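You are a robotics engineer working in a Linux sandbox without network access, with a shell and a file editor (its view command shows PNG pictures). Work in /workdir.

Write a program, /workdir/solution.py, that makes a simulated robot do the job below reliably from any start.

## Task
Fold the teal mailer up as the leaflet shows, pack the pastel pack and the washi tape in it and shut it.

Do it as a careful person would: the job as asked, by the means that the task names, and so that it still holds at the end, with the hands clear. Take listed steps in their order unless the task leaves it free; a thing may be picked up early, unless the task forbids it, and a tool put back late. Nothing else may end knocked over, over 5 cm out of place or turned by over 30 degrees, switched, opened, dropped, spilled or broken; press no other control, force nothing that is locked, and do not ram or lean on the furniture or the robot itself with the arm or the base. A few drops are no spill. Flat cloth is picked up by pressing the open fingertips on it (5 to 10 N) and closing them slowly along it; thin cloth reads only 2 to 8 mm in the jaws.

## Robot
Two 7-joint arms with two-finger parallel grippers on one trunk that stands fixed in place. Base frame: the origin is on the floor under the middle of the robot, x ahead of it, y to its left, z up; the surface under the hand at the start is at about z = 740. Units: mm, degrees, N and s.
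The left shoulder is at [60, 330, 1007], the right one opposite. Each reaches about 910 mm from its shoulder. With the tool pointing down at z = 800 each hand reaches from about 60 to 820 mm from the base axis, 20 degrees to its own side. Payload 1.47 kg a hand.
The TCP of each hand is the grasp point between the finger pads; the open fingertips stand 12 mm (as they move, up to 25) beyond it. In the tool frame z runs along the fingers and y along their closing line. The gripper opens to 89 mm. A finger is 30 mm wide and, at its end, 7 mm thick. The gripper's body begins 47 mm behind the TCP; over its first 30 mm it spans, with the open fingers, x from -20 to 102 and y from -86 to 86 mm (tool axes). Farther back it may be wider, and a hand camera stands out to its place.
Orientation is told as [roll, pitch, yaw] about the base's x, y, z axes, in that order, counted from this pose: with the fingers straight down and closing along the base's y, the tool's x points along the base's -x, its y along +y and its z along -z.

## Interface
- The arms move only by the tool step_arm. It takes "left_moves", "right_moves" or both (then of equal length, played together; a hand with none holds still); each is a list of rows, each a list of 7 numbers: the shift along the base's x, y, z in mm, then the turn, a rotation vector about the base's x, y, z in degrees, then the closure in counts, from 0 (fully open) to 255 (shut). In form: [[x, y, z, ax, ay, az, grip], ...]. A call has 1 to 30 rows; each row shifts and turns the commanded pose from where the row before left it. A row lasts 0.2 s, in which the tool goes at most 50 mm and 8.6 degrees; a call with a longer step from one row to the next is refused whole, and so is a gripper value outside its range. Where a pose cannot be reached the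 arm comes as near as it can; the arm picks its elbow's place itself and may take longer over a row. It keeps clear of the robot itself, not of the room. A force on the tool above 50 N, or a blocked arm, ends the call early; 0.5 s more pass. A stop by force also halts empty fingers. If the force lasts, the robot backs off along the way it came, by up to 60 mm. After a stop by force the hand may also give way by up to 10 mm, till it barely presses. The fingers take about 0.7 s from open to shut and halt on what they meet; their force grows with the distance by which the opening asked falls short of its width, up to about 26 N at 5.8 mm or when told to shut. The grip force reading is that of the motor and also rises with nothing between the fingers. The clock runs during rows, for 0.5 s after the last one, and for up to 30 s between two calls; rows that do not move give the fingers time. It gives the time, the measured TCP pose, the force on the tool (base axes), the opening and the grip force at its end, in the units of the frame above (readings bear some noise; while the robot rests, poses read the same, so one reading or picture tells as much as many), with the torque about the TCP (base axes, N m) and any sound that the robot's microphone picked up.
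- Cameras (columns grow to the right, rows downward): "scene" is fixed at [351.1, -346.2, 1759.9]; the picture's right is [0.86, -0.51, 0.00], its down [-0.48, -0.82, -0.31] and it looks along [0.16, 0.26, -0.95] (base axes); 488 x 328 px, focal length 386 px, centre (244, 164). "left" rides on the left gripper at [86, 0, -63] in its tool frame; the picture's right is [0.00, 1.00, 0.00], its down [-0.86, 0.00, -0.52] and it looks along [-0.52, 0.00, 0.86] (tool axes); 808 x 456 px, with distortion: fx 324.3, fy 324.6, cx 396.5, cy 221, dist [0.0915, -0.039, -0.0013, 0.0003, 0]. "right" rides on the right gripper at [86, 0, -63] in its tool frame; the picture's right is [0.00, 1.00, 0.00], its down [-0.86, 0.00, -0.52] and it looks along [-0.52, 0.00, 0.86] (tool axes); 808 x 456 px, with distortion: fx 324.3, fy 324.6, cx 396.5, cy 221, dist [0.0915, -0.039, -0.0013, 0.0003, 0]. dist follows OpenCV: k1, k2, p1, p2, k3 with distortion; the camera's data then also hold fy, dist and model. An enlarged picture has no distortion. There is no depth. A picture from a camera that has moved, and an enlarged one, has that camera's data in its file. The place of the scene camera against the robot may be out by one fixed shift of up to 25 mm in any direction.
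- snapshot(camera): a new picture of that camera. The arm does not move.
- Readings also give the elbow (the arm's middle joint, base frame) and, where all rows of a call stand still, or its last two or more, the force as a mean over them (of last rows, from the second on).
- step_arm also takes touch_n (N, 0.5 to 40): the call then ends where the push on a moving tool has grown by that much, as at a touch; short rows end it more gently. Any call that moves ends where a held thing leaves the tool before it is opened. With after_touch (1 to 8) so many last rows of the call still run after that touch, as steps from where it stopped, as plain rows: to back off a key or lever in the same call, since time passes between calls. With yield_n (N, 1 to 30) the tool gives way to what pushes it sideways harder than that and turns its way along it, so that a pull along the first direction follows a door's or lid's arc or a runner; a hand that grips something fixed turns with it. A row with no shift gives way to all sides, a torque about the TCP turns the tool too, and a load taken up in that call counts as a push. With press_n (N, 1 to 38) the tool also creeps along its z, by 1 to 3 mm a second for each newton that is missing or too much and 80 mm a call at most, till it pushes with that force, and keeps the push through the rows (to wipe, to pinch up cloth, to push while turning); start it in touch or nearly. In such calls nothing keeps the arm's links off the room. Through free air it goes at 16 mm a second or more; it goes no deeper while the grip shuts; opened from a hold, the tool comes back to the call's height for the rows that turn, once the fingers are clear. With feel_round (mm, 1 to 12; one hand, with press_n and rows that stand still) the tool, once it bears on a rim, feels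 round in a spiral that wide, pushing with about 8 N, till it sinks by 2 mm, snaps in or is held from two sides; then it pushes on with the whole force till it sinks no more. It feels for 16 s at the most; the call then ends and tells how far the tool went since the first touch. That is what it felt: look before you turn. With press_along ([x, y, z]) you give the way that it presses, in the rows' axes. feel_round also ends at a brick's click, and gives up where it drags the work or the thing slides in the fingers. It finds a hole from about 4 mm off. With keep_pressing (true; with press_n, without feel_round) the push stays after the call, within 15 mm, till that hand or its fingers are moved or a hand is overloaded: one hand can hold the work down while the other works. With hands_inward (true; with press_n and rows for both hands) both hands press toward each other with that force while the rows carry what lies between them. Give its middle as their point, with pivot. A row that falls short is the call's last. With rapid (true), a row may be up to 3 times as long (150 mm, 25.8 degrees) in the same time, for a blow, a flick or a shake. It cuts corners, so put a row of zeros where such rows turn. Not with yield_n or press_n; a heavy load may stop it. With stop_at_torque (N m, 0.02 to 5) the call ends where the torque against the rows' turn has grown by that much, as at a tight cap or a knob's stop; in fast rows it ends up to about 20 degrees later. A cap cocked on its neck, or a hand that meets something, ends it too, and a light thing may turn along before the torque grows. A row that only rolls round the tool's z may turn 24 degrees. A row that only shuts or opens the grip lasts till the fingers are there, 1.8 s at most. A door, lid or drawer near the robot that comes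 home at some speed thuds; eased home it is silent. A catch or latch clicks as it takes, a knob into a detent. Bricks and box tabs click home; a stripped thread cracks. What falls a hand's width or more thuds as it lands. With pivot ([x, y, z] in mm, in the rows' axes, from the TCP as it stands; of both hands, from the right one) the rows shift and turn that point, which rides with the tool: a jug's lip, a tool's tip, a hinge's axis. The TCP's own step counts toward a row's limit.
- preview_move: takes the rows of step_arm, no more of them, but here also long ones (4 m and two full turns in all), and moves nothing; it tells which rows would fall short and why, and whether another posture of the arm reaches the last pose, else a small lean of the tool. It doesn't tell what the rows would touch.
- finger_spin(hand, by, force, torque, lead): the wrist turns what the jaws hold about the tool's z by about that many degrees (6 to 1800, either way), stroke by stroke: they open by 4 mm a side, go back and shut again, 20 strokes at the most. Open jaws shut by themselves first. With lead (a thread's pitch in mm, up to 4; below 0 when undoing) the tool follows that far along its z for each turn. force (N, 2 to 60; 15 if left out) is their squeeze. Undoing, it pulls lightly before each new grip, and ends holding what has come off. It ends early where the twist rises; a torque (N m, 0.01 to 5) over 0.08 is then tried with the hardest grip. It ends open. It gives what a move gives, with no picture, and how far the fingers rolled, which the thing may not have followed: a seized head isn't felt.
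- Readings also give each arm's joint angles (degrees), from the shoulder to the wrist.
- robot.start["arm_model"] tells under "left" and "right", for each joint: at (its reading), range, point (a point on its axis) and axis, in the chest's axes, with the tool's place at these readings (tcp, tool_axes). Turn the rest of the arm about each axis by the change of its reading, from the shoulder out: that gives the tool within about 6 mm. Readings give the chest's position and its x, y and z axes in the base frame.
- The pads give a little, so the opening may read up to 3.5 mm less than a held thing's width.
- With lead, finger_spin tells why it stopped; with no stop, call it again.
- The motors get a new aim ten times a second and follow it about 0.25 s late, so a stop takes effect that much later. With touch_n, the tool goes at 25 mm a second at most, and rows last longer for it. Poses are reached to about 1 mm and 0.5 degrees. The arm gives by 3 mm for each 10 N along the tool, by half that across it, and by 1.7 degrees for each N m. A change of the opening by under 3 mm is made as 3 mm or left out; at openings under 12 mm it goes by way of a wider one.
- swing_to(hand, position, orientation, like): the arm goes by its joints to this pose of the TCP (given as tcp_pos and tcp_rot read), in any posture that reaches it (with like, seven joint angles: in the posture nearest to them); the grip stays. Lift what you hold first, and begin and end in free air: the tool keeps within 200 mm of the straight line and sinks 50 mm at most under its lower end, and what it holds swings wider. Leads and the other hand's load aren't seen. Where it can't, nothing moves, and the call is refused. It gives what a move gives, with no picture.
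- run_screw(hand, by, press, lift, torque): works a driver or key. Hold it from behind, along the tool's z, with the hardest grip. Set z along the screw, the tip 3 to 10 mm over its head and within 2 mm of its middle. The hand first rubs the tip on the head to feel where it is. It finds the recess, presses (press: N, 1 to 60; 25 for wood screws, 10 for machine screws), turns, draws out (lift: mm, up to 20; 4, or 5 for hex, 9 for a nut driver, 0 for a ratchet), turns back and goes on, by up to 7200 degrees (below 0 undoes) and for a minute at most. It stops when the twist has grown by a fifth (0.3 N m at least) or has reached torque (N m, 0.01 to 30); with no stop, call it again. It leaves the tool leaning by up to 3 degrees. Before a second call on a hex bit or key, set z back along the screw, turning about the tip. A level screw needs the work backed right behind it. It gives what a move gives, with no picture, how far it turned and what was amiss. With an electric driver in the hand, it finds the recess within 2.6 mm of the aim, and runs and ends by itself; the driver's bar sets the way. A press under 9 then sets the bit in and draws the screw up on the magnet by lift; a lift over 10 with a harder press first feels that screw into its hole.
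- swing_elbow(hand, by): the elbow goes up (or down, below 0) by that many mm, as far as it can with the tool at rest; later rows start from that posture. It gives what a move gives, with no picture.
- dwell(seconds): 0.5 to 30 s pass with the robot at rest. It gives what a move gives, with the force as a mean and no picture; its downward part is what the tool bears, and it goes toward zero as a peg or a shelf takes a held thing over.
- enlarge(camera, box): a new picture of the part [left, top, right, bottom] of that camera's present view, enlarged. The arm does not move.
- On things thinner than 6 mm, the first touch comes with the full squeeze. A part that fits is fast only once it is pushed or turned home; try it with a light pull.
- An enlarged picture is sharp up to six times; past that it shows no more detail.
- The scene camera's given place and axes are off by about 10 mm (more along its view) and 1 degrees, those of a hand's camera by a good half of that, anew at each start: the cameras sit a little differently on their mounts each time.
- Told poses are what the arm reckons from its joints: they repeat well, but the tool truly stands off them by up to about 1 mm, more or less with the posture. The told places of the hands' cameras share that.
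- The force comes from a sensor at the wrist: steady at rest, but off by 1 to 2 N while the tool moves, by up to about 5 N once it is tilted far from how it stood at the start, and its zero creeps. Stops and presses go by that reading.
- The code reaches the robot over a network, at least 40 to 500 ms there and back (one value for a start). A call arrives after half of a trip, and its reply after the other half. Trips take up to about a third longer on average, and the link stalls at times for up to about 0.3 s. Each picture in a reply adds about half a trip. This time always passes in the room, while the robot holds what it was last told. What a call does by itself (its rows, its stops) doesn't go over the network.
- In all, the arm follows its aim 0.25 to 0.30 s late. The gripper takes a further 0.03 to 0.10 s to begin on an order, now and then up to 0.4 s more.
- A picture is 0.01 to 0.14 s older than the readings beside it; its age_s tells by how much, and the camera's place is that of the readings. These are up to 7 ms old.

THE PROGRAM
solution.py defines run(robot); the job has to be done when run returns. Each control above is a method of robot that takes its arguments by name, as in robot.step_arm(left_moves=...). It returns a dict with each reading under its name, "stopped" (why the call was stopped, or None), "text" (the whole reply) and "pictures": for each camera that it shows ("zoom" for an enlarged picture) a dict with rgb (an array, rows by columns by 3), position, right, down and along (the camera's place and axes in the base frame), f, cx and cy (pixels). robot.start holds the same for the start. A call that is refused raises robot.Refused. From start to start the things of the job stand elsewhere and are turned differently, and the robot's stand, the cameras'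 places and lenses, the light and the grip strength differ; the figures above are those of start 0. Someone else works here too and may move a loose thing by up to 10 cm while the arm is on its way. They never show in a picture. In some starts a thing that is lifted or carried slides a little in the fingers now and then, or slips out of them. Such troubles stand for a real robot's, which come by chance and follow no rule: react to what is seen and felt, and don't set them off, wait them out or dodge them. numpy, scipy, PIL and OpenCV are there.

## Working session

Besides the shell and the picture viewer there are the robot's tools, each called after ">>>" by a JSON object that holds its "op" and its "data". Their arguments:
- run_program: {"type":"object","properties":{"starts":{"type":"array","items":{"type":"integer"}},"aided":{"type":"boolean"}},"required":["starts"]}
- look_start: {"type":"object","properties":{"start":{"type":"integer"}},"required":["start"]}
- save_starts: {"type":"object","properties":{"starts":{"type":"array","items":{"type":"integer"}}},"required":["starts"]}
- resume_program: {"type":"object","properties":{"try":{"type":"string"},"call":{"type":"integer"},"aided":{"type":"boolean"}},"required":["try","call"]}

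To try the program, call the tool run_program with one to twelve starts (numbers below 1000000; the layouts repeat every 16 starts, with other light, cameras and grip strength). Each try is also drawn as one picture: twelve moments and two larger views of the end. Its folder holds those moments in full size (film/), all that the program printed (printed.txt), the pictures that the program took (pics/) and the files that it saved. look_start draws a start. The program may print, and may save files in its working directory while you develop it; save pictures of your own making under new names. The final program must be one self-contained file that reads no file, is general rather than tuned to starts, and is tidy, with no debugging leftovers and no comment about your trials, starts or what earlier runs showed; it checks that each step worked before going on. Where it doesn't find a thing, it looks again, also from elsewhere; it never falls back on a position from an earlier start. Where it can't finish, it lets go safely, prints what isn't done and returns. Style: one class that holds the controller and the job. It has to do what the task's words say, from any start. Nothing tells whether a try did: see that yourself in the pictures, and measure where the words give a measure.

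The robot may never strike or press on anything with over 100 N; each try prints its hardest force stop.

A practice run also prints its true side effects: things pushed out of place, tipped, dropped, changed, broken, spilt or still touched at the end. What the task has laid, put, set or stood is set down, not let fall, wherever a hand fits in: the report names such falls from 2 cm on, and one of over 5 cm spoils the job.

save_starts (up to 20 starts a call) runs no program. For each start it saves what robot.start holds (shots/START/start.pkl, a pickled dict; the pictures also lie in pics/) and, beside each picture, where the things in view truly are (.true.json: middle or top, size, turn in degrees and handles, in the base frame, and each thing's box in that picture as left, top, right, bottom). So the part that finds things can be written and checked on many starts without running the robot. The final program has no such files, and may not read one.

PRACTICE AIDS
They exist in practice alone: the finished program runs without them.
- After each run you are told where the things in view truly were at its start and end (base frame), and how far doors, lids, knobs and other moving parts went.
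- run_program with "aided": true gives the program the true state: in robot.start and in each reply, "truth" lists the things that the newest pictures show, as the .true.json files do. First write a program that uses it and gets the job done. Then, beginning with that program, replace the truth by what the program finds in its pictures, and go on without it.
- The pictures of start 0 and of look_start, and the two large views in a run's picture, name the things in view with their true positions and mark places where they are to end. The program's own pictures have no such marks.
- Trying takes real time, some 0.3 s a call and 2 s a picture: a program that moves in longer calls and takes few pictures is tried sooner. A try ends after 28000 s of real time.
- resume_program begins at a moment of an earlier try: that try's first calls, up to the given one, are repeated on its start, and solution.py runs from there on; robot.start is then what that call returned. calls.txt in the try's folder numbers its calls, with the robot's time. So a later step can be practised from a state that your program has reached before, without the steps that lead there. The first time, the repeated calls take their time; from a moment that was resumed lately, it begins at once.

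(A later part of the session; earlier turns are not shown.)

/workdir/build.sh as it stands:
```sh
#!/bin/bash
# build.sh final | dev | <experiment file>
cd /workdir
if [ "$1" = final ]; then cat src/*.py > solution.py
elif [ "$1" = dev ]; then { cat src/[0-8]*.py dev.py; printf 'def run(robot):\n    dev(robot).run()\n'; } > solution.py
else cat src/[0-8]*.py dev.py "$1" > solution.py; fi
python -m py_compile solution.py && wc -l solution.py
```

```bash
cd /workdir && cat src/20_see.py src/30_lay.py
```

```text
    # ------------------------------------------------------------------ seeing

    def look(self, k):
        picture = self.robot.snapshot(camera=HAND[k])["pictures"][HAND[k]]
        axes = np.array([picture["right"], picture["down"], picture["along"]], float).T
        return dict(picture, k=k, axes=axes, position=np.array(picture["position"], float), mount=self.mount[k],
                    teal=tealness(picture["rgb"]))

    @staticmethod
    def search_blank(views, step=6.0, half=(780, 660), size=56):
        """The rough pose at which the flat blank covers the most teal, or None if that is too little."""
        middle = (560, 0, SQUARE)
        teal = sum(top_view(view, view["teal"], middle, half, step, CARD) for view in views)
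        found = []
        for angle in range(-180, 180, 5):
            shape = np.zeros((2 * size + 1,) * 2, np.float32)
            corners = blank_outline() @ turned((0, 0, angle))[:2, :2].T / step + size
            cv2.fillPoly(shape, [np.int32(corners * 16)], 1, shift=4)
            _, cover, _, pixel = cv2.minMaxLoc(cv2.matchTemplate(teal, shape, cv2.TM_CCORR))
            place = placed(middle, (*((np.array(pixel) + size) * step - half), 0))
            found.append((cover / shape.sum(), place[0], place[1], wrap(angle + SQUARE)))
        return np.array(max(found)[1:]) if max(found)[0] > 0.5 else None

    @staticmethod
    def mailer_edges(view, pose, flat_sides):
        """Points and outward normals, in its frame, where the mailer stands out against the table in a view.

        flat_sides is None for the flat blank; else the walls stand, but for the sides that it lists.
        """
        if flat_sides is None:
            return edge_points(blank_outline(), CARD)
        rim = rectangle(99.5, 63)
        lid = [(u, v, z) for u in (-150, 150) for v, z in ((55, 70), (10, 250), (110, 250), (70, 70))]
        solids = [np.vstack([at_height(rim, 0), at_height(rim, 65)]), lid]
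        points, normals = map(np.vstack, zip(edge_points(rim, 0), edge_points(rim, 65)))
        for k in flat_sides:
            flap = np.array([(166, -59.5), (230.5, -56.5), (230.5, 56.5), (166, 59.5)]) * k
            solids.append(at_height(rectangle(66, 59) + (k * 164, 0), CARD))
            standing = k * normals[:, 0] < 0.5
            points, normals = map(np.vstack, zip((points[standing], normals[standing]), edge_points(flap, CARD)))
        covered = np.zeros(view["teal"].shape, np.float32)
        for solid in solids:
            cv2.fillConvexPoly(covered, cv2.convexHull(np.int32(project(view, placed(pose, solid)))), 1)
        free = sample(covered, project(view, placed(pose, points + 5 * normals))[None], 1)[0] < 0.5
        return points[free], normals[free]

    @staticmethod
    def trace(view, pose, points, normals, reach, band=8):
        """The edge points at which teal ends within reach, with their normals and the pixels of that end."""
        offsets = np.arange(-reach - band / 2, reach + band / 2 + 0.1, 0.5)
        pixels = project(view, placed(pose, points[:, None] + offsets[None, :, None] * normals[:, None]))
        sums = np.cumsum(np.pad(sample(view["teal"], pixels, np.nan), ((0, 0), (1, 0))), axis=1)
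        fall = (2 * sums[:, band:-band] - sums[:, :-2 * band] - sums[:, 2 * band:]) / band
        best, every = np.nan_to_num(fall).argmax(axis=1), np.arange(len(points))
        good = (fall[every, best] > 0.8) & (best > 0) & (best < fall.shape[1] - 1) & ~np.isnan(sums[:, -1])
        ends = (pixels[every, best + band - 1] + pixels[every, best + band]) / 2
        return points[good], normals[good], ends[good]

    def fit_mailer(self, views, pose, flat_sides=None, calibrate=False):
        """The pose that lays the mailer's edges on the pictures' edges, or None if too few of them agree.

        With calibrate, the hand cameras' mounts are fitted too: the blank is their target.
        """
        def mount(x, view):
            return x[3:9] if view["k"] < 0 else x[9:15]

        def misses(x, view, points, normals, ends):
            a, b = (project(view, placed(x[:3], p), mount(x, view))
                    for p in (points, points + np.cross((0, 0, 1), normals)))
            along, across = b - a, ends - a
            return (along[:, 0] * across[:, 1] - along[:, 1] * across[:, 0]) / np.linalg.norm(along, axis=1)

        x = np.r_[pose, self.mount[-1], self.mount[1]]
        free = 15 if calibrate else 3
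        for reach in (26, 14, 7, 4):
            traced, sought = [], 0
            for view in views:
                view = dict(view, mount=mount(x, view))
                points, normals = self.mailer_edges(view, x[:3], flat_sides)
                if len(points):
                    sought += np.isfinite(sample(view["teal"], project(view, placed(x[:3], points))[None], np.nan)).sum()
                    traced.append((view, *self.trace(view, x[:3], points, normals, reach)))
            if sum(len(part[1]) for part in traced) < 15:
                return None

            def errors(guess):
                full = np.r_[guess, x[free:]]
                doubt = full[3:free] / np.tile((3, 3, 5, 0.3, 0.3, 0.3), 2)[:free - 3]
                return np.concatenate([misses(full, *part) for part in traced if len(part[1])] + [doubt])

            x[:free] = least_squares(errors, x[:free], loss="cauchy", f_scale=reach / 4, x_scale="jac").x
        agreeing = np.vstack([part[2][abs(misses(x, *part)) < 2.5] for part in traced if len(part[1])])
        self.quality = (len(agreeing), sought, np.linalg.eigvalsh(agreeing[:, :2].T @ agreeing[:, :2]).round())
        if len(agreeing) < 0.55 * sought or np.linalg.eigvalsh(agreeing[:, :2].T @ agreeing[:, :2])[0] < 5:
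            return None
        if calibrate:
            self.mount = {-1: x[3:9], 1: x[9:15]}
        return vec(x[0], x[1], wrap(x[2]))

    def search_box(self, view, flat_sides):
        """The rough pose of the raised mailer, within a good hand's width of where it was."""
        points, normals = self.mailer_edges(view, self.box, flat_sides)
        probes = np.concatenate([points + gap * normals for gap in (-20, -6, 6, 20)])
        signs = np.repeat((1, 1, -1, -1), len(points))
        shifts = at_height(np.mgrid[-120:121:8, -120:121:8].reshape(2, -1).T, 0)
        found = []
        for heading in self.box[2] + np.arange(-45, 46, 5):
            pixels = project(view, placed((*self.box[:2], heading), probes) + shifts[:, None])
            scores = sample(view["teal"], pixels) @ signs
            found.append((scores.max(), *(self.box[:2] + shifts[scores.argmax(), :2]), heading))
        return np.array(max(found)[1:])

    @staticmethod
    def spot(view, thing, near, radius, z=HEIGHT):
        """The pose of the pack or the tape, with its top at height z within radius of a place, or None."""
        image, face = colouring(thing, view["rgb"]), pattern(thing)
        half, n = (face.shape[1] // 2, face.shape[0] // 2), int(radius + 60) // 2
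        region = top_view(view, image, (*near[:2], 0), (2 * n, 2 * n), 2.0, z)
        grain = np.random.default_rng(0).normal(0, 0.004, region.shape).astype(np.float32)
        found = []
        for heading in range(0, 360, 10) if thing == PACK else (0,):
            upright = cv2.warpAffine(region, cv2.getRotationMatrix2D((n, n), heading, 1), region.shape[1::-1])
            _, score, _, pixel = cv2.minMaxLoc(cv2.matchTemplate(upright + grain, face[::2, ::2], cv2.TM_CCOEFF_NORMED))
            found.append((score, *placed((*near[:2], heading), (*(2 * (np.array(pixel) - n) + half), 0))[:2], heading))

        def unlikeness(pose):
            return -cv2.matchTemplate(top_view(view, image, pose, half, 1.0, z), face, cv2.TM_CCOEFF_NORMED)[0, 0]

        rough = np.array(max(found)[1:])
        simplex = rough + np.vstack([np.zeros(3), 2 * np.eye(3)])
        best = minimize(unlikeness, rough, method="Nelder-Mead", options=dict(initial_simplex=simplex, xatol=0.2))
        return best.x if -best.fun > LIKENESS[thing] else None

    def overview(self, v=430, s=170):
        """Pictures of the table from both hands, held high."""
        for k in HAND:
            self.swing(k, ROBOT, s, v, 350, 0)
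        return [self.look(k) for k in HAND]

    def find_blank(self):
        """Find the flat blank, and calibrate the hand cameras on it from two sides."""
        for v, s in ((430, 170), (380, 230), (520, 260), (430, 140)):
            views = self.overview(v, s)
            rough = self.search_blank(views)
            if rough is None:
                continue
            above = (min(rough[0] - 40, 520), np.clip(rough[1], -100, 100), SQUARE)
            self.move_both({k: [way(165, 0, 260, turn=90, frame=above)] for k in HAND})
            self.box = self.fit_mailer(views + [self.look(k) for k in HAND], rough, calibrate=True)
            if self.box is not None:
                return [dict(view, mount=self.mount[view["k"]]) for view in views]
        raise RuntimeError("the flat mailer is not to be seen")

    def find_blank_again(self):
        """Measure the flat blank's pose from where the hands are, or else from higher up."""
        views = [self.look(k) for k in HAND]
        pose = self.fit_mailer(views, self.box)
        if pose is None:
            self.find_blank()
        else:
            self.box = pose

    def find_box(self, k, flat_sides=()):
        """Measure the raised mailer's pose with a hand that is free to rise beside it."""
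        for s, v in ((40, -35), (110, -45), (10, -70), (170, -10)):
            self.move(k, way(z=280, frame=ROBOT), way(s, v, 280, turn=10, width=OPEN))
            view = self.look(k)
            pose = self.fit_mailer([view], self.box, flat_sides)
            if pose is None:
                pose = self.fit_mailer([view], self.search_box(view, flat_sides), flat_sides)
            if pose is not None:
                self.box = pose
                return view
        raise RuntimeError("the mailer is not to be seen")

    # ------------------------------------------------------------------ laying the blank out

    def prepare(self):
        """Find everything, and lay the blank square to the robot with its front wall over the table's edge."""
        views = self.find_blank()
        for thing in SIZE:
            found = [self.spot(view, thing, (560, 0), 560) for view in views[::1 if thing == PACK else -1]]
            self.things[thing] = next((pose for pose in found if pose is not None), None)
        self.feel_table_edge()
        for _ in range(8):
            if np.linalg.norm(self.box[:2] - (self.edge + 122, WORK_Y)) < 7 and abs(wrap(self.box[2] - SQUARE)) < 2.5:
                self.push_to_edge()
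                if np.all(abs(self.box - (self.edge + 97, WORK_Y, SQUARE)) < (4, 12, 1.5)):
                    return
            self.make_room()
            self.slide_blank()
        raise RuntimeError("the blank does not stay where it is laid")

    def feel_table_edge(self):
        k = LEAD
        self.move_both({k: [way(20, 245, 120, turn=90, width=0, frame=ROBOT), way(z=15, frame=ROBOT)],
                        -k: [way(260, 450, 260, turn=90, frame=ROBOT)]})
        self.check(self.feel_down(k, -10) is None, "the table is too near to work at its edge")
        self.check(self.move(k, way(v=490, frame=ROBOT), step=5, touch_n=4), "the table's edge is not felt")
        self.edge = self.tip(k)[0] + 11
        self.move(k, way(v=self.edge - 25, frame=ROBOT), way(z=120, frame=ROBOT), way(160, 400, 200, frame=ROBOT))

    def plan_slide(self, pose):
        """One slide of the blank toward its place: the left hand's notch, and the poses on the way.

        The fingertips sit in two opposite notches, whose line may stand 64 degrees from the robot's shoulders.
        """
        spread = np.degrees(np.arctan2(NOTCH[1], NOTCH[0]))
        off = wrap(pose[2] - SQUARE)
        sense = np.sign(off) or 1.0
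        if abs(off) < 93:
            notch, slant, end = vec(-NOTCH[0], sense * NOTCH[1], 0), -sense * spread, 0.0
        else:
            notch, slant, end = vec(NOTCH[0], sense * NOTCH[1], 0), sense * (spread - 180), sense * 90
        parts = np.linspace(0, 1, int(max(abs(off - end) / 4, np.linalg.norm(pose[:2] - (self.edge + 122, WORK_Y)) / 9)) + 3)
        angles = off + (end - off) * parts
        on_table = self.edge + np.maximum(np.hypot(*NOTCH) * abs(sind(angles + slant)) + 32, 122)
        shifted = np.minimum(1.6 * parts, 1)
        xs = np.maximum(pose[0] + (on_table[-1] - pose[0]) * shifted, np.minimum(on_table, max(pose[0], on_table[-1])))
        xs = np.minimum(xs, pose[0] + 12 * np.arange(len(xs)))
        return notch, np.column_stack([xs, pose[1] + (WORK_Y - pose[1]) * shifted, SQUARE + angles])

    def slide_blank(self):
        """Slide and turn the blank between two fingertips, and see where it has got to."""
        planned = self.box
        notch, poses = self.plan_slide(planned)
        stance = {k: self.notch_stance(k, -k * notch, poses) for k in HAND}

        def in_notch(k, gap, z, frame):
            u, v, _ = -k * (notch + gap * np.sign(notch))
            return way(k * u, v, z, frame=frame, width=0, **stance[k])

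        self.move_both({k: [way(z=200, frame=ROBOT), in_notch(k, 12, 170, planned)] for k in HAND})
        self.find_blank_again()
        if np.linalg.norm(self.box[:2] - planned[:2]) > 5 or abs(wrap(self.box[2] - planned[2])) > 2:
            return
        self.move_both({k: [in_notch(k, 12, 12, planned)] for k in HAND})
        level = {k: self.feel_down(k, -10) for k in HAND}
        if all(z is not None and z < 8 for z in level.values()):
            self.move_both({k: [in_notch(k, 0, level[k] - 0.5, planned)] for k in HAND}, step=5)
            self.move_both({k: [in_notch(k, 0, level[k] - 0.5, pose) for pose in poses[1:]] for k in HAND})
            self.box = poses[-1]
        self.move_both({k: [in_notch(k, 3, 8, self.box), in_notch(k, 3, 170, self.box)] for k in HAND})
        self.find_blank_again()

    @staticmethod
    def notch_stance(k, notch, poses):
        """How a hand stands in a notch: jaws along u, leaning along u only as far as the arm's reach needs."""
        twist = wrap(poses[len(poses) // 2, 2] - SQUARE)
        turn = 180 * round((110 + k * twist) / 180)
        for out in sorted(range(-40, 41, 4), key=abs):
            wrists = [placed(pose, notch + 272 * vec(k * sind(out), 0, 0)) for pose in poses]
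            if np.linalg.norm(np.array(wrists)[:, :2] - (60, -330 * k), axis=1).max() < 675:
                break
        return dict(turn=turn, out=out)

    def push_to_edge(self):
        """Push the blank square by its back notches till its front wall stands out over the table's edge."""
        def in_notch(gap, z):
            return way(NOTCH[0] + gap, NOTCH[1] + gap, z, turn=180, width=0)

        self.move_both({k: [way(z=170, frame=ROBOT), in_notch(12, 100), in_notch(12, 8)] for k in HAND})
        level = {k: self.feel_down(k, -10) for k in HAND}
        if all(z is not None and z < 4 for z in level.values()):
            self.move_both({k: [way(NOTCH[0], NOTCH[1] + 9, level[k] - 0.5)] for k in HAND}, step=6)
            self.box = vec(self.edge + 97, self.box[1], SQUARE)
            self.move_both({k: [way(NOTCH[0], NOTCH[1] - 1)] for k in HAND}, step=6)
        self.move_both({k: [in_notch(3, 4), in_notch(3, 170)] for k in HAND})
        self.find_blank_again()

    def room_needed(self, cell=4):
        """A function that tells how far points lie from what the blank and the fingers will pass over."""
        taken = np.zeros((1200 // cell, 1600 // cell), np.uint8)

        def cells(points):
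            return np.clip(np.int32((points[..., :2] + (0, 800)) / cell), 0, np.array(taken.shape) - 1)

        def take(frame, polygon):
            cv2.fillPoly(taken, [cells(placed(frame, at_height(polygon, 0)))[:, ::-1].copy()], 1)

        pose = self.box
        for _ in range(2):
            notch, poses = self.plan_slide(pose)
            for pose in poses:
                take(pose, blank_outline())
                for k in HAND:
                    take(pose, rectangle(20, 28) + k * (notch + 6 * np.sign(notch))[:2])
        take((self.edge + 97, WORK_Y, SQUARE), blank_outline())
        take((self.work_x(), WORK_Y, SQUARE), rectangle(245, 150))
        take((self.edge + 97, WORK_Y, SQUARE), rectangle(245, 110))
        distance = cv2.distanceTransform(1 - taken, cv2.DIST_L2, 5) * cell
        return lambda points: distance[tuple(np.moveaxis(cells(points), -1, 0))]

    def work_x(self):
        return max(WORK_X, self.edge + 80)

    def make_room(self):
        """Set the pack and the tape aside if the blank or the hands need their place."""
        room = self.room_needed()
        for thing in SIZE:
            if self.things[thing] is None:
                self.find_thing(thing)
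            x, y, heading = self.things[thing]
            outline = np.mgrid[-1:1:5j, -1:1:9j].reshape(2, -1).T * SIZE[thing] / 2
            outline = at_height(outline if thing == PACK else outline[np.hypot(*outline.T) < 27], 0)
            if room(placed(self.things[thing], outline)).min() > 8:
                continue
            k = -1 if y > WORK_Y else 1
            spots = [(spot_x, -k * side, heading) for spot_x in np.arange(self.edge + 80, min(self.edge + 400, 680), 15)
                     for side in range(200, 500, 10)]
            spots = [spot for spot in spots if room(placed(spot, outline)).min() > 22]
            spots.sort(key=lambda spot: np.hypot(spot[0] - x, spot[1] - y) + 2 * max(abs(spot[1]) - abs(y), 0))
            self.set_aside(thing, k, spots)
```

```bash
cd /workdir && cat src/40_fold.py src/50_pack.py src/60_shut.py src/90_run.py
```

```text
    # ------------------------------------------------------------------ folding the box

    def fold_box(self):
        self.raise_front_and_back()
        self.fold_ear(-LEAD, 1)
        self.fold_ear(-LEAD, -1)
        self.hold_front(-LEAD, 65, ahead=-10)
        self.release_front(LEAD)
        self.move(LEAD, way(230, -60, 200))
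        self.swing(LEAD, self.box, 240, -80, 220, 180)
        self.fold_ear(LEAD, -1)
        self.fold_ear(LEAD, 1)
        self.raise_side(LEAD)
        self.move(-LEAD, way(ahead=-15))
        self.release_front(-LEAD)
        self.gather_ears(-LEAD)
        self.roll_side(LEAD)
        self.move(-LEAD, way(z=100), way(220, 0, 150))
        self.find_box(LEAD, [-LEAD])
        self.swing(LEAD, self.box, 200, -60, 260, 270)
        self.hold_front(LEAD, 55)
        self.raise_side(-LEAD)
        self.roll_side(-LEAD)
        self.move(-LEAD, way(230, -20, 160))
        self.release_front(LEAD)

    def raise_front_and_back(self):
        """Crease the back wall by swinging the base up and over by its front wall, then crease the front wall."""
        k, s, base = LEAD, 65, 2 * HALF_DEPTH

        def under_front(angle, depth, gap=0.0):
            v = HALF_DEPTH - (base + WALL) * cosd(angle) + depth * sind(35) - gap
            return way(s, v, (base + WALL) * sind(angle) - depth * cosd(35), turn=270, ahead=-35, finger=1, width=60)

        def swung(angle, ahead, radius=base):
            return way(s, HALF_DEPTH - radius * cosd(angle), 1.5 + radius * sind(angle), turn=270, ahead=ahead, deep=PINCH)

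        self.move_both({k: [way(s + 40, -40, 90, turn=270, ahead=-10, finger=1, width=60), under_front(0, -30, 15)],
                        -k: [way(115, 100, 60, turn=180, width=OPEN)]})
        self.hold_down(-k, 115, 100)
        self.move(k, under_front(0, 18, 15), under_front(0, 18, 3), step=15)
        self.move(k, *[under_front(angle, 18 + angle / 7) for angle in np.linspace(0, 55, 13)])
        self.move(k, {**swung(55, -35), **way(width=CARD, squeeze=True)}, step=7)
        self.jaws(k, CARD, squeeze=True)
        self.check(not self.lost(k), "the front wall is not in the jaws")
        self.move(k, *[swung(angle, angle - 90) for angle in np.linspace(55, 82, 8)])
        radius = base
        while self.force(k)[2] < 7 and radius > base - 9:
            radius -= 1.5
            self.move(k, swung(82, -8, radius))
        self.move(-k, way(115, 104, 14), way(125, 140, 60), way(260, 150, 160, turn=150))
        self.move(k, *[swung(angle, max(angle - 100, 0) / 4, radius) for angle in np.linspace(82, 132, 10)])
        self.wait(3.5)
        self.move(k, *[swung(angle, np.interp(angle, (80, 100, 132), (-35, -15, 8)), radius)
                       for angle in np.linspace(132, 80, 12)])
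        self.move(k, *[way(s, HALF_DEPTH - 140 * cosd(angle), 3 + base * sind(angle), ahead=-min(angle, 45) * 7 / 9)
                       for angle in np.linspace(75, 0, 13)])
        self.box = vec(self.work_x(), self.box[1], SQUARE)
        self.move(k, way(s, -HALF_DEPTH, CARD, turn=270, deep=PINCH), step=20)
        self.move(k, way(ahead=32))
        self.wait(3.5)
        self.move(k, way(ahead=-10))
        self.check(not self.lost(k), "the front wall has left the jaws")

    def hold_down(self, k, s, v, depth=13):
        """Press the card on the table with open fingertips; the arm's give makes the force."""
        spot = placed(self.box, (k * s, v, CARD))
        outward = vec(spot[0] - 60, spot[1] + 330 * k, 0)
        u, low_v, z = seen_from(self.box, spot - depth * (outward / np.linalg.norm(outward) / 2 + (0, 0, 1)))
        self.move(k, way(s, v, CARD + 15))
        before = self.force(k)[2]
        self.move(k, way(s, v, CARD + 2), way(k * u, low_v, z), step=7)
        self.check(self.force(k)[2] - before > 5, "the blank is not held down")

    def hold_front(self, k, s, ahead=0):
        """Pinch the front wall from above."""
        v = -HALF_DEPTH + 60 * sind(ahead)
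        self.move(k, way(s + 90, v, 90, turn=270, out=8, ahead=ahead, deep=PINCH, width=40), way(s, v, 62),
                  way(s, -HALF_DEPTH, CARD))
        self.jaws(k, CARD, squeeze=True)
        self.check(1 < self.opening(k) < 7, "the front wall is not in the jaws")

    def release_front(self, k):
        self.jaws(k, 40)
        u, v, _ = seen_from(self.box, self.goal[k][:3] - 62 * tool_pose(self.goal[k])[1][:, 2])
        self.move(k, way(v=v, z=62), way(k * u + 90, v, 90))

    def crease(self, k, entry, sweep, top):
        """Push a flap round to an angle far past square and hold it there, so that it stays about square."""
        self.move(k, *entry, *[sweep(angle) for angle in np.linspace(0, top, 15)])
        self.wait(3)
        pushing = self.force(k)
        self.move(k, *[sweep(angle) for angle in np.linspace(top, 0.45 * top, 7)])
        self.note("crease", pushing - self.force(k))

    def fold_ear(self, k, end):
        """Fold in the ear on side k of the back wall (end 1) or the front wall (end -1)."""
        crease_v, top, twist = (77, 155, 40) if end > 0 else (68, 152, 0)

        def sweep(angle):
            v = crease_v - 40 * sind(angle) + 16 * np.clip(2 * cosd(angle), -1, 1)
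            return way(95.5 + 40 * cosd(angle) + 6 * sind(angle), end * v, 28, out=45,
                       turn=180 + twist * np.clip((angle - 50) / 70, 0, 1))

        entry = [way(190, end * 115, 75, turn=180, out=45, width=0), way(175, end * 115, 28), way(135, end * 115, 28)]
        self.crease(k, entry, sweep, top)
        self.move(k, way(s=190, z=75))

    def raise_side(self, k):
        """While the other hand holds the front wall, get under the side flap and crease its wall and top."""
        def under(angle, gap):
            return way(102 + 135 * cosd(angle) - gap, angle / 2 - 50, 135 * sind(angle) - gap - 4)

        self.move(-k, way(z=66, ahead=0))
        self.move(k, way(235, -110, 90, turn=180, out=45, width=0), way(205, -100, 14), way(205, -50, 14))
        self.move(-k, way(z=CARD), step=20)
        self.move(k, under(28, 24), under(36, 21), under(45, 18), way(156, -20, 86), way(130, -10, 88), way(104, 0, 86))
        self.move(k, way(78, 0, 85), step=8)
        self.wait(2)
        self.move(k, way(102, 0, 92), way(160, 0, 100), way(190, 0, 150))

    def gather_ears(self, k):
        """Draw the front and back walls upright by the ears of side k; this also holds the box."""
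        self.move(k, way(97, 6, 100, turn=270, width=75), way(97, 6, 74))
        for width, v, z in ((75, 6, 66), (62, 2, 62), (46, 0, 57), (34, 0, 52), (24, 0, 44)):
            self.move(k, way(97, v, z, width=width))

    def roll_side(self, k):
        """Roll the inner wall down over the ears with one finger, pinch the walls together and press the tabs home."""
        def inner(s, z, width, lean=0):
            return way(s, -5, z, turn=0, out=-lean, finger=1, width=width)

        self.move(k, *[inner(s, z, 60) for s, z in ((195, 160), (195, 94), (150, 94), (68, 96), (48, 84), (42, 68),
                                                    (43, 55), (44, 40))])
        self.move(k, inner(50, 26, 56, 5), inner(53, 22, 56, 10), inner(62, 16, 47, 10), inner(69, 16, 40, 10))
        self.check(np.linalg.norm(self.force(k)) < 12, "an inner wall jams")
        self.move(k, inner(76, 19, 32, 10), inner(82, 21, 24, 10))
        self.check(np.linalg.norm(self.force(k)) < 12, "an inner wall jams")
        clicks = self.clicks
        for pinch in (6, 5, 4):
            self.move(k, *[inner(87, 24, 16, 5)] * 2, *[inner(91, 24, pinch)] * 3)
            self.check(7 < self.opening(k) < 13, "an inner wall does not lie against its outer wall")
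            self.move(k, inner(91, 7, pinch), step=3)
            if self.clicks > clicks:
                break
            self.jaws(k, 16)
        self.jaws(k, 40)
        self.move(k, way(z=90))
        self.move(k, way(94, -5, 90, turn=0, width=0), way(z=72), way(z=63), way(z=56))
        self.move(k, way(z=110))
        self.check(self.clicks > clicks, "an inner wall's tabs do not click home")

    # ------------------------------------------------------------------ packing

    def hand_for(self, thing):
        return -1 if self.things[thing][1] > WORK_Y else 1

    def find_thing(self, thing):
        """Look for the pack or the tape all over the table."""
        for v, s in ((430, 170), (380, 300), (520, 330), (400, 420)):
            for k in HAND:
                self.move(k, way(z=320, frame=ROBOT))
            for view in self.overview(v, s):
                self.things[thing] = self.spot(view, thing, (560, 0), 620)
                if self.things[thing] is not None:
                    return
        raise RuntimeError(f"the {thing} is not to be seen")

    def over(self, k, thing, pose, z, **more):
        """A waypoint over a thing's grip, with the jaws across it."""
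        turn = 30 if thing == TAPE else (85 - k * pose[2]) % 180 + 5
        shift = -GRIP_SHIFT[thing]
        return way(shift * sind(turn), shift * cosd(turn), z, frame=(pose[0], pose[1], SQUARE), turn=turn, **more)

    def pick(self, thing):
        """Take a thing from the table, looking at it till the fingers go down; the hand that holds it."""
        width = SIZE[thing][0]
        for _ in range(6):
            k, planned = self.hand_for(thing), self.things[thing]
            if np.linalg.norm(self.tip(k)[:2] - planned[:2]) > 45:
                self.move(k, way(z=max(self.height(k), 130), frame=ROBOT), self.over(k, thing, planned, 130, width=OPEN))
            self.move(k, self.over(k, thing, planned, 45, width=OPEN))
            pose = self.things[thing] = self.spot(self.look(k), thing, planned, 30)
            if pose is None:
                self.move(k, way(z=240, frame=ROBOT))
                self.things[thing] = self.spot(self.look(k), thing, planned, 220)
                if self.things[thing] is None:
                    self.find_thing(thing)
                continue
            if np.linalg.norm(pose[:2] - planned[:2]) > 12:
                continue
            self.move(k, self.over(k, thing, pose, 28, width=width + 22))
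            if self.feel_down(k, 8, push=5) is None:
                self.jaws(k, width, squeeze=True)
                if abs(self.opening(k) - width + 1.5) < 5:
                    return k
                self.jaws(k, OPEN)
            self.move(k, way(z=45, frame=ROBOT))
        raise RuntimeError(f"the {thing} cannot be taken")

    def set_down(self, k, thing, floor=0.0):
        """Lower a held thing till it bears and let it go; False, still holding it, if it bears too high."""
        z = self.feel_down(k, floor - 3)
        if z is not None and z > floor + 15:
            return False
        self.jaws(k, SIZE[thing][0] + 7)
        return True

    def set_aside(self, thing, k, spots):
        """Move a thing to the first of the spots that has the table under it."""
        while spots and abs(spots[0][1]) > abs(self.things[thing][1]):
            beyond = (spots[0][0], spots[0][1] - 25 * k, SQUARE)
            self.move(k, way(z=130, frame=ROBOT), way(0, 0, 130, turn=45, width=0, frame=beyond), way(z=30, frame=ROBOT))
            z = self.feel_down(k, -8)
            self.move(k, way(z=60, frame=ROBOT))
            if z is not None and z > -4:
                break
            spots = [spot for spot in spots if abs(spot[1]) < abs(spots[0][1]) - 15]
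        self.check(spots, f"there is no room for the {thing}")
        k = self.pick(thing)
        spot = vec(*spots[0][:2], self.things[thing][2])
        self.move(k, way(z=20, frame=ROBOT), self.over(k, thing, spot, 20), step=20)
        self.check(self.set_down(k, thing), f"the {thing} cannot be set down")
        self.move(k, way(z=130, frame=ROBOT))
        self.things[thing] = spot

    def pack_things(self):
        """The pack goes in near the middle, where the hand fits, and is pushed aside to make room for the tape."""
        self.find_box(LEAD)
        self.retire(LEAD)
        k = self.put_in(PACK, 13, 4)
        u, v, _ = self.packed(PACK, self.find_box(k))
        self.move(k, way(k * u - 42, -10, 100, turn=0, width=0), way(z=8))
        self.move(k, way(14), step=8)
        self.move(k, way(6), way(z=100))
        self.packed(PACK, self.find_box(k))
        self.retire(k)
        k = self.put_in(TAPE, 17, -10)
        view = self.find_box(k)
        self.packed(PACK, view)
        self.packed(TAPE, view)
        self.retire(k)

    def packed(self, thing, view):
        """Where a thing lies on the floor of the box, in the mailer's frame, or None."""
        pose = self.spot(view, thing, self.box, 100, CARD + HEIGHT)
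        where = None if pose is None else vec(*seen_from(self.box, (*pose[:2], 0))[:2], wrap(pose[2] - self.box[2], 180))
        self.note(thing, where)
        return where

    def retire(self, k):
        """Take a hand from over the mailer to its own side."""
        self.move(k, way(s=260, v=-30))

    def put_in(self, thing, s, v):
        k = self.pick(thing)
        v -= GRIP_SHIFT[thing]
        aside = max(k * seen_from(self.box, self.tip(k))[0], 275)
        self.move(k, way(z=25, frame=ROBOT), way(aside), way(275, v, turn=0), way(220), way(200, v, 90), way(s), step=25)
        self.check(self.set_down(k, thing, CARD), f"the {thing} does not go in")
        self.move(k, way(z=100))
        return k

    # ------------------------------------------------------------------ shutting

    def fold_lid_flaps(self):
        k = LEAD
        self.swing(k, self.box, 260, -30, 280, 270)
        self.swing(-k, self.box, 260, -30, 280, 270)
        self.move(k, way(190, 20, 220, turn=270, out=45, width=50), way(150, HALF_DEPTH, 211), way(70, HALF_DEPTH, 131))
        self.jaws(k, CARD, squeeze=True)
        self.check(1 < self.opening(k) < 7, "the lid is not in the jaws")
        self.fold_tuck(-k)
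        self.fold_wing(-k)
        self.move(-k, way(190, -70, 150, turn=270, out=8))
        self.hold_front(-k, 55)
        self.jaws(k, 50)
        self.move(k, way(150, HALF_DEPTH, 211))
        self.fold_wing(k)
        self.release_front(-k)

    def fold_tuck(self, k):
        """Crease the tuck flap less than square: its spring against the front wall will hold the lid shut."""
        def sweep(angle):
            return way(20, HALF_DEPTH - 44 * sind(angle) + 6.5 * np.clip(3 * cosd(angle), -1, 1),
                       183.5 + 44 * cosd(angle) + CARD / 2 * sind(angle))

        self.crease(k, [way(150, 0, 275, turn=270, width=0), way(20, 90, 275), way(20, 85, 227)], sweep, 135)
        self.move(k, way(180, 0, 240))

    def fold_wing(self, k):
        def sweep(angle):
            return way(87.5 + 40 * cosd(angle) + 5 * sind(angle),
                       HALF_DEPTH - 6 * cosd(angle) - 40 * sind(angle) + 16 * np.clip(2 * cosd(angle), -1, 1), 118)

        self.crease(k, [way(190, 95, 170, turn=180, out=60, width=0), way(170, 95, 118), way(128, 95, 118)], sweep, 155)
        self.move(k, way(s=190, z=150))

    def shut_lid(self):
        """One hand lowers the lid; the other stops the box from sliding, then guides the tuck flap inside."""
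        guide, lid = LEAD, -LEAD

        def on_lid(angle):
            return way(0, HALF_DEPTH + 15 - 60 * cosd(angle) + CARD / 2 * sind(angle),
                       64 + 60 * sind(angle) + CARD / 2 * cosd(angle))

        self.move(lid, way(150, 0, 230, turn=200, width=50), way(0, 100, 230, turn=180), way(0, 95, 124))
        self.move(guide, way(130, -100, 150, turn=90, ahead=-20), way(0, -95, 70, ahead=-40),
                  way(0, -85, 14, ahead=-48), way(0, -67, 14))
        self.move(lid, *[on_lid(angle) for angle in np.linspace(90, 35, 8)])
        self.move(guide, way(0, -110, 30), way(0, -110, 97))
        self.move(lid, on_lid(29))
        self.move(guide, way(0, -85, 97), way(0, -53, 93), step=8)
        self.move(lid, *[on_lid(angle) for angle in np.linspace(29, 17, 4)])
        self.move(guide, way(0, -100, 100), way(130, -100, 150, ahead=-20))
        self.move(lid, *[on_lid(angle) for angle in (12, 6, 0, -5)])
        self.wait(3)
        self.move(lid, way(z=110), step=10)
        self.wait(3)
        self.move(lid, way(v=-30))
        z = self.feel_down(lid, 55, push=1.5)
        self.move(lid, way(z=200), way(200))
        self.check(z is not None and z < 69, "the lid does not stay shut")

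    # ------------------------------------------------------------------ the job

    def note(self, *what):
        pass

    def run(self):
        steps = [("lay the mailer out", self.prepare), ("fold the box", self.fold_box),
                 ("pack the things", self.pack_things), ("fold the lid's flaps", self.fold_lid_flaps),
                 ("shut the lid", self.shut_lid)]
        for done, (name, step) in enumerate(steps):
            try:
                step()
            except (RuntimeError, self.robot.Refused) as trouble:
                print(f"Stopped, as {trouble}. Not done: {', '.join(name for name, _ in steps[done:])}.")
                return
        print("The mailer is folded, packed and shut.")


def run(robot):
    MailerJob(robot).run()
```

View /workdir/start0/pics/000_scene.png

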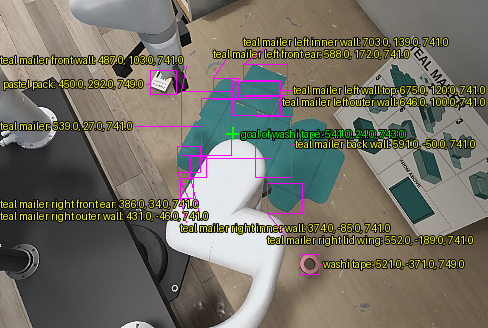

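```bash
cd /workdir && ls runs | tail -20 && cat exp.py && sed -n 1,400p runs/050_start34/log.txt | awk '$1>=145 && $1<=200' | cut -c1-220
```

```text
044_start25
044_start26
044_start29
044_start30
044_start31
045_start22
046_start22
047_start22
048_start22
049_start22
050_start22
050_start34
050_start36
050_start37
050_start40
050_start45
051_start34
052_start34
053_start34
054_start34
def run(robot):
    j=dev(robot); j.restore( {'box': [484.8351293562616, -44.979484331506214, -89.83252713939288], 'edge': (299.71364235352223), 'things': {'pastel pack': [529.7136423535222, 350.0, 234.74217559033846], 'washi tape': [499.71364235352223, -340.0, 0.22607666253142844]}, 'mount': {-1: [-0.23734999347183633, 2.2251766072632666, -5.980362783891923, 0.5549148926236823, -0.09340288085387943, 0.6857392141145263], 1: [8.514036228896831, -0.7353709838551789, -10.334836192461392, 0.7327173339218859, -0.11429066281032275, 0.18424272708584447]}, 'grip': {-1: {'width': 40, 'squeeze': False, 'finger': 0, 'deep': 37.5}, 1: {'width': 0, 'squeeze': False, 'finger': 0, 'deep': 0}}, 'yaw': {-1: 270.1674728606071, 1: 0.16747286060711986}}); j.robot.n=149
    j.robot.n=160; j.box=vec(485.7,-46,-89.8); k=-1; j.grip[k].update(width=50,squeeze=True,deep=0); j.goal[k][3]=40; j.settle(k)
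    j.move(k, way(z=25, frame=ROBOT), way(275, -10, turn=0), way(220), way(200, -10, 90), way(40), step=25)
    j.jaws(k,70); j.wait(1); j.move(k,way(z=100))
    j.packed(PACK,j.find_box(k))
    for (s0,v0),(s1,v1),t0,t1,press in (((40,-5),(10,-5),10,10,4),((10,-5),(10,-5),10,0,4),((10,-5),(52,-5),0,10,8),((52,-5),(52,-10),10,10,4)):
        j.move(k,way(s0,v0,100,turn=t0,width=20),way(z=30)); z=j.feel_down(k,10,push=2)
        j.move(k,way(z=z-press*.5)); j.move(k,way(s1,v1,turn=t1),step=6); j.move(k,way(z=100))
145 t284 roll_side:793<step:1038 R 91,-4,65 F0.9,-5.8,18.2 w0.0 q14,9,40,-154 | d-2,1,1 riw=93 rwt=87
146 t285 roll_side:794<step:1038 R 93,-5,110 F-0.1,0.0,0.4 w0.0 q14,10,47,-155 | d-1,-1,-0
147 t287 fold_box:668<step:1038 R 229,-20,161 F0.0,0.1,0.3 w0.0 q5,1,55,-173 | d-1,-1,-0
148 t288 jaws:308<release_front:728 L 55,-62,3 F-0.2,-0.1,0.5 w40.0 q55,-15,31,114 | d-1,-1,-0
149 t289 release_front:730<fold_box:669 L 153,-62,90 F-0.5,0.3,0.5 w40.0 q49,-21,44,113 | d-1,-1,-0
150 t296 find_box:496<pack_things:873 L 67,-41,292 F-0.5,0.1,0.6 w88.8 q58,-20,74,-69 | d-1,-1,-0
151 t298 find_box:496<pack_things:873 L 39,-36,279 F-0.6,-0.0,0.3 w88.8 q55,-16,74,-130 | d-1,-1,-0
153 t300 retire:897<pack_things:874 L 260,-30,279 F-0.5,0.2,0.5 w88.8 q47,-27,73,-147 | d-2,-2,-0
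154 t304 pick:825<put_in:900 L 387,57,129 F-0.2,0.5,0.4 w88.8 q30,-32,50,-41 | d-2,-2,-0
155 t306 pick:826<put_in:900 L 387,57,44 F-0.9,0.7,0.3 w88.8 q29,-30,38,-48 | d-2,-2,-0
157 t308 pick:825<put_in:900 L 425,117,129 F-0.5,0.5,0.8 w88.8 q24,-32,55,-50 | d-2,-2,-0
158 t309 pick:826<put_in:900 L 425,116,44 F-0.6,0.4,0.5 w88.8 q22,-30,44,-54 | d-2,-2,-0
160 t310 pick:836<put_in:900 L 426,114,28 F-0.6,-0.0,0.7 w72.0 q22,-29,43,-55 | d-2,-2,-0
161 t311 feel_down:315<pick:837 L 426,113,7 F-0.4,-0.2,0.3 w72.0 q21,-28,40,-56 | d-2,-2,-0
162 t313 jaws:308<pick:838 L 425,113,2 F-0.4,0.3,0.6 w50.0 q21,-28,40,-56 | d-2,-2,-0
163 t320 put_in:903<pack_things:875 L 130,-10,89 F-0.3,0.3,-0.3 w50.0 q30,0,45,-148 | d-2,-2,-0 pack@-130,-0,95/-179/0
164 t321 put_in:903<pack_things:875 L 13,-10,89 F-0.8,0.7,-0.2 w50.0 q36,4,50,-136 | d-2,-2,-0 pack@-13,1,96/180/0
165 t326 feel_down:315<set_down:847 L 12,-11,5 F-0.3,0.6,1.1 w50.0 q36,5,39,-135 | d-1,-2,-0 pack@-12,0,12/180/0
166 t328 jaws:308<set_down:850 L 12,-11,7 F-0.3,0.4,0.9 w57.2 q36,5,39,-135 R 229,-20,160 F-0.2,0.0,0.5 w0.0 q5,1,55,-173 | d-1,-2,-0
167 t329 put_in:905<pack_things:875 L 13,-10,100 F-0.5,0.6,0.7 w57.2 q34,7,51,-136 | d-1,-2,-0
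168 t331 find_box:496<pack_things:876 L 41,-34,280 F-0.2,0.7,0.8 w88.8 q33,8,75,-128 | d-1,-2,-0
170 t334 pack_things:877<step:1038 L -29,-10,8 F-0.8,0.9,0.6 w0.0 q37,7,44,-131 | d-2,-2,-0
171 t335 pack_things:878<step:1038 L 15,-9,8 F-0.7,0.3,0.2 w0.0 q35,6,40,-135 | d-2,-2,-0 pack@-53,1,12/176/0
172 t337 pack_things:879<step:1038 L 7,-9,101 F-0.1,0.4,0.4 w0.0 q34,8,53,-135 | d-2,-2,-0
173 t339 find_box:496<pack_things:880 L 41,-34,280 F-0.4,0.7,0.5 w88.8 q31,9,75,-128 | d-2,-2,-0
175 t341 retire:897<pack_things:881 L 260,-29,281 F-0.4,0.5,0.5 w88.8 q19,-3,73,-153 | d-2,-2,-0
176 t343 pick:825<put_in:900 R 294,13,130 F-0.1,0.2,0.3 w88.4 q0,-1,48,-151 | d-2,-2,-0
177 t344 pick:826<put_in:900 R 293,12,45 F-0.3,0.0,0.7 w88.4 q0,-1,33,-151 | d-2,-2,-0
179 t345 pick:836<put_in:900 R 295,13,28 F-0.2,0.1,0.5 w68.4 q0,-1,32,-151 | d-2,-2,-0
180 t346 feel_down:315<pick:837 R 294,12,8 F-0.1,0.0,0.6 w68.4 q0,-1,29,-152 | d-2,-2,-0
181 t348 jaws:308<pick:838 R 294,12,4 F-0.1,0.0,0.6 w46.0 q0,-1,29,-152 | d-2,-2,-0
182 t353 put_in:903<pack_things:882 R 16,-9,90 F-0.1,0.0,0.2 w46.0 q5,28,47,-140 | d-2,-2,-0 tape@16,-9,96/47/0
183 t358 feel_down:315<set_down:847 R 17,-9,7 F-0.0,-0.1,0.5 w46.0 q7,24,35,-134 | d-2,-2,-0 tape@17,-9,12/47/0
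184 t359 jaws:308<set_down:850 L 260,-30,280 F-0.7,0.4,0.4 w88.8 q19,-2,73,-152 R 17,-9,8 F-0.1,-0.1,0.5 w54.0 q7,24,35,-134 | d-2,-2,-0
185 t361 put_in:905<pack_things:882 R 17,-10,100 F-0.1,0.2,0.4 w54.0 q3,30,48,-140 | d-2,-2,-0
186 t362 find_box:496<pack_things:883 R 41,-36,279 F0.2,-0.1,0.4 w88.8 q1,29,73,-140 | d-2,-2,-0
188 t365 retire:897<pack_things:886 R 260,-30,279 F-0.2,-0.0,0.3 w88.8 q-7,10,73,-169 | d1,-1,0
189 t371 swing:320<fold_lid_flaps:912 L 260,-30,268 F-0.8,0.6,0.2 w88.8 q45,-26,71,111 | d1,-1,0
190 t377 swing:320<fold_lid_flaps:913 R 260,-30,268 F-0.2,0.1,0.4 w88.8 q41,-33,72,103 | d1,-1,0
191 t380 fold_lid_flaps:914<step:1038 L 70,61,131 F-0.9,0.7,0.5 w50.0 q54,-40,60,59 | d1,-1,0
192 t381 jaws:308<fold_lid_flaps:915 L 69,61,129 F-0.9,1.0,0.4 w2.8 q54,-40,60,59 | d-0,0,0
193 t387 crease:734<fold_tuck:931 R 19,29,148 F0.1,-2.2,4.4 w0.0 q52,-24,57,115 | d1,2,1 tf=145 tape@19,-5,12/47/0
194 t390 wait:311<crease:735 | d1,2,1
195 t392 crease:737<fold_tuck:931 R 21,25,199 F-0.3,0.1,0.3 w0.0 q52,-24,65,117 | d1,0,0 tf=84
196 t394 fold_tuck:932<fold_lid_flaps:917 R 180,-1,240 F-0.2,0.1,0.4 w0.0 q44,-29,68,107 | d1,0,0
197 t401 crease:734<fold_wing:939 R 72,13,117 F0.6,0.0,0.7 w0.0 q33,-34,73,-51 | d-2,-1,-1 rlw=116 pack@-53,2,12/175/0 tape@16,-8,12/46/0
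198 t402 crease:734<fold_wing:939 R 54,33,118 F0.0,-1.6,1.1 w0.0 q33,-32,73,-49 | d-0,1,1 rlw=157 pack@-50,3,12/177/0 tape@19,-6,12/47/0
199 t405 wait:311<crease:735 | d1,1,1
200 t407 crease:737<fold_wing:939 R 107,32,117 F-2.0,-0.0,1.0 w0.0 q30,-37,79,-52 | d1,0,0 rlw=90
```

```bash
cd /workdir && sed -n 155,166p runs/050_start34/calls.txt | cut -c1-200; tail -5 exp.py; sed -i 's/j.robot.n=160;/j.robot.n=162;/' exp.py; ./build.sh exp.py; cat runs/050_start34/log.txt | awk '$1<=40' | cut -c1-200
```

```text
155 305.6 s step_arm
156 305.6 s snapshot
157 307.5 s step_arm
158 308.7 s step_arm
159 308.7 s snapshot
160 309.8 s step_arm
161 311.3 s step_arm
162 313.1 s step_arm
163 319.7 s step_arm
164 321.3 s step_arm
165 326.5 s step_arm
166 327.9 s step_arm
    j.jaws(k,70); j.wait(1); j.move(k,way(z=100))
    j.packed(PACK,j.find_box(k))
    for (s0,v0),(s1,v1),t0,t1,press in (((40,-5),(10,-5),10,10,4),((10,-5),(10,-5),10,0,4),((10,-5),(52,-5),0,10,8),((52,-5),(52,-10),10,10,4)):
        j.move(k,way(s0,v0,100,turn=t0,width=20),way(z=30)); z=j.feel_down(k,10,push=2)
        j.move(k,way(z=z-press*.5)); j.move(k,way(s1,v1,turn=t1),step=6); j.move(k,way(z=100))
1054 solution.py
1 t1 swing:320<overview:467 L 170,431,338 F-0.3,0.3,0.1 w88.8 q52,-24,82,-150 | d-90,463,20 pack@-320,485,9/-35/0 tape@315,495,9/19/0
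2 t3 swing:320<overview:467 R 170,430,338 F0.3,-0.3,0.0 w88.8 q52,-24,82,-150 | d-90,463,20
5 t6 find_blank:478<prepare:510 L 249,430,260 F-0.4,0.3,-0.3 w88.8 q33,-18,71,-72 R 81,430,260 F0.2,0.2,0.1 w88.8 q46,-11,69,-54 | d-90,463,20
8 t15 feel_table_edge:526<prepare:514 L 12,-230,14 F-0.3,0.2,-0.1 w0.0 q47,11,26,-30 R 323,-134,259 F-0.2,0.2,0.1 w88.8 q38,-25,70,-73 | d-1,0,-0
9 t17 feel_down:315<feel_table_edge:528 L 12,-229,-10 F-0.2,0.6,0.2 w0.0 q47,11,21,-29 | d-1,0,-0
10 t20 feel_table_edge:529<prepare:514 L -4,-187,-11 F-0.2,-0.5,-0.1 w0.0 q43,9,22,-34 | d-1,0,-0
11 t23 feel_table_edge:531<prepare:514 L 89,-34,199 F-0.4,-0.1,0.0 w0.0 q32,-5,62,-62 | d-1,0,-0
12 t26 set_aside:857<make_room:643 L 246,163,30 F-0.4,0.0,0.0 w0.0 q18,-24,36,-149 | d-1,0,-0
13 t29 feel_down:315<set_aside:858 L 245,162,-0 F0.1,-0.3,0.9 w0.0 q16,-21,32,-151 | d-1,0,-0
14 t30 set_aside:859<make_room:643 L 246,162,60 F-0.3,0.2,-0.4 w0.0 q18,-24,40,-146 R 322,-133,260 F0.0,0.1,0.1 w88.8 q38,-25,70,-73 | d-1,0,-0
15 t33 pick:825<set_aside:864 L 198,110,130 F-0.3,0.4,-0.4 w88.8 q24,-22,48,-33 | d-1,0,-0
16 t34 pick:826<set_aside:864 L 198,111,45 F-0.5,0.6,-0.2 w88.8 q27,-24,34,-39 | d-1,0,-0
18 t36 pick:836<set_aside:864 L 201,107,29 F-0.4,0.0,-0.1 w72.8 q26,-24,32,-40 | d-1,0,-0
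19 t37 feel_down:315<pick:837 L 201,107,9 F-0.6,0.1,-0.3 w72.8 q25,-22,29,-42 | d-1,0,-0
20 t39 jaws:308<pick:838 L 201,107,4 F-0.5,0.4,-0.1 w50.0 q25,-22,29,-42 | d-1,0,-0
21 t40 set_aside:866<make_room:643 L 210,161,20 F-0.6,0.1,-0.7 w50.0 q21,-22,35,-46 | d-1,0,-0 pack@-219,156,25/-55/0
22 t42 feel_down:315<set_down:847 L 210,161,4 F-0.7,0.2,-0.1 w50.0 q20,-21,33,-47 | d-1,0,-0 pack@-219,156,9/-55/0
23 t43 jaws:308<set_down:850 L 211,161,5 F-0.3,-0.0,-0.2 w57.2 q20,-21,33,-47 | d-1,0,-0
24 t44 set_aside:868<make_room:643 L 211,161,130 F-0.4,0.3,-0.6 w57.2 q22,-25,51,-39 | d-1,0,-0
25 t47 set_aside:857<make_room:643 R 439,-124,30 F0.1,0.4,0.2 w0.0 q32,-36,35,-150 | d-1,0,-0
26 t50 feel_down:315<set_aside:858 R 438,-123,-0 F0.0,0.1,0.0 w0.0 q29,-32,30,-154 | d-1,0,-0
27 t51 set_aside:859<make_room:643 L 211,162,130 F-0.4,0.3,0.1 w57.2 q22,-25,51,-39 R 439,-123,60 F-0.0,0.2,-0.2 w0.0 q32,-37,38,-146 | d-1,0,-0
28 t52 pick:825<set_aside:864 R 391,-114,129 F0.2,0.2,0.1 w88.8 q36,-34,47,-147 | d-1,0,-0
29 t54 pick:826<set_aside:864 R 391,-114,45 F0.3,0.4,0.2 w88.8 q36,-34,34,-156 | d-1,0,-0
31 t54 pick:836<set_aside:864 R 390,-112,27 F-0.0,0.2,0.2 w68.8 q35,-33,32,-158 | d-1,0,-0
32 t56 feel_down:315<pick:837 R 390,-112,8 F0.1,0.1,0.1 w68.8 q33,-30,30,-160 | d-1,0,-0
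33 t58 jaws:308<pick:838 R 390,-112,3 F0.0,0.0,0.1 w46.4 q33,-30,30,-160 | d-1,0,-0
34 t59 set_aside:866<make_room:643 R 414,-115,20 F-0.2,0.1,0.1 w46.4 q31,-32,32,-162 | d-1,0,-0 tape@415,-114,25/-2/0
35 t61 feel_down:315<set_down:847 R 416,-115,3 F0.1,0.4,0.0 w46.4 q30,-30,30,-164 | d-1,0,-0 tape@416,-115,9/-2/0
36 t62 jaws:308<set_down:850 R 415,-116,4 F0.0,0.3,0.1 w54.4 q30,-30,30,-164 | d-1,0,-0
37 t63 set_aside:868<make_room:643 R 415,-115,130 F-0.1,0.4,0.1 w54.4 q33,-34,49,-150 | d-1,0,-0
38 t68 slide_blank:563<prepare:521 L 172,92,170 F-0.5,0.5,0.0 w0.0 q25,-18,57,28 R 171,-92,170 F0.3,0.1,-0.1 w0.0 q36,-5,57,11 | d-1,0,-0
```

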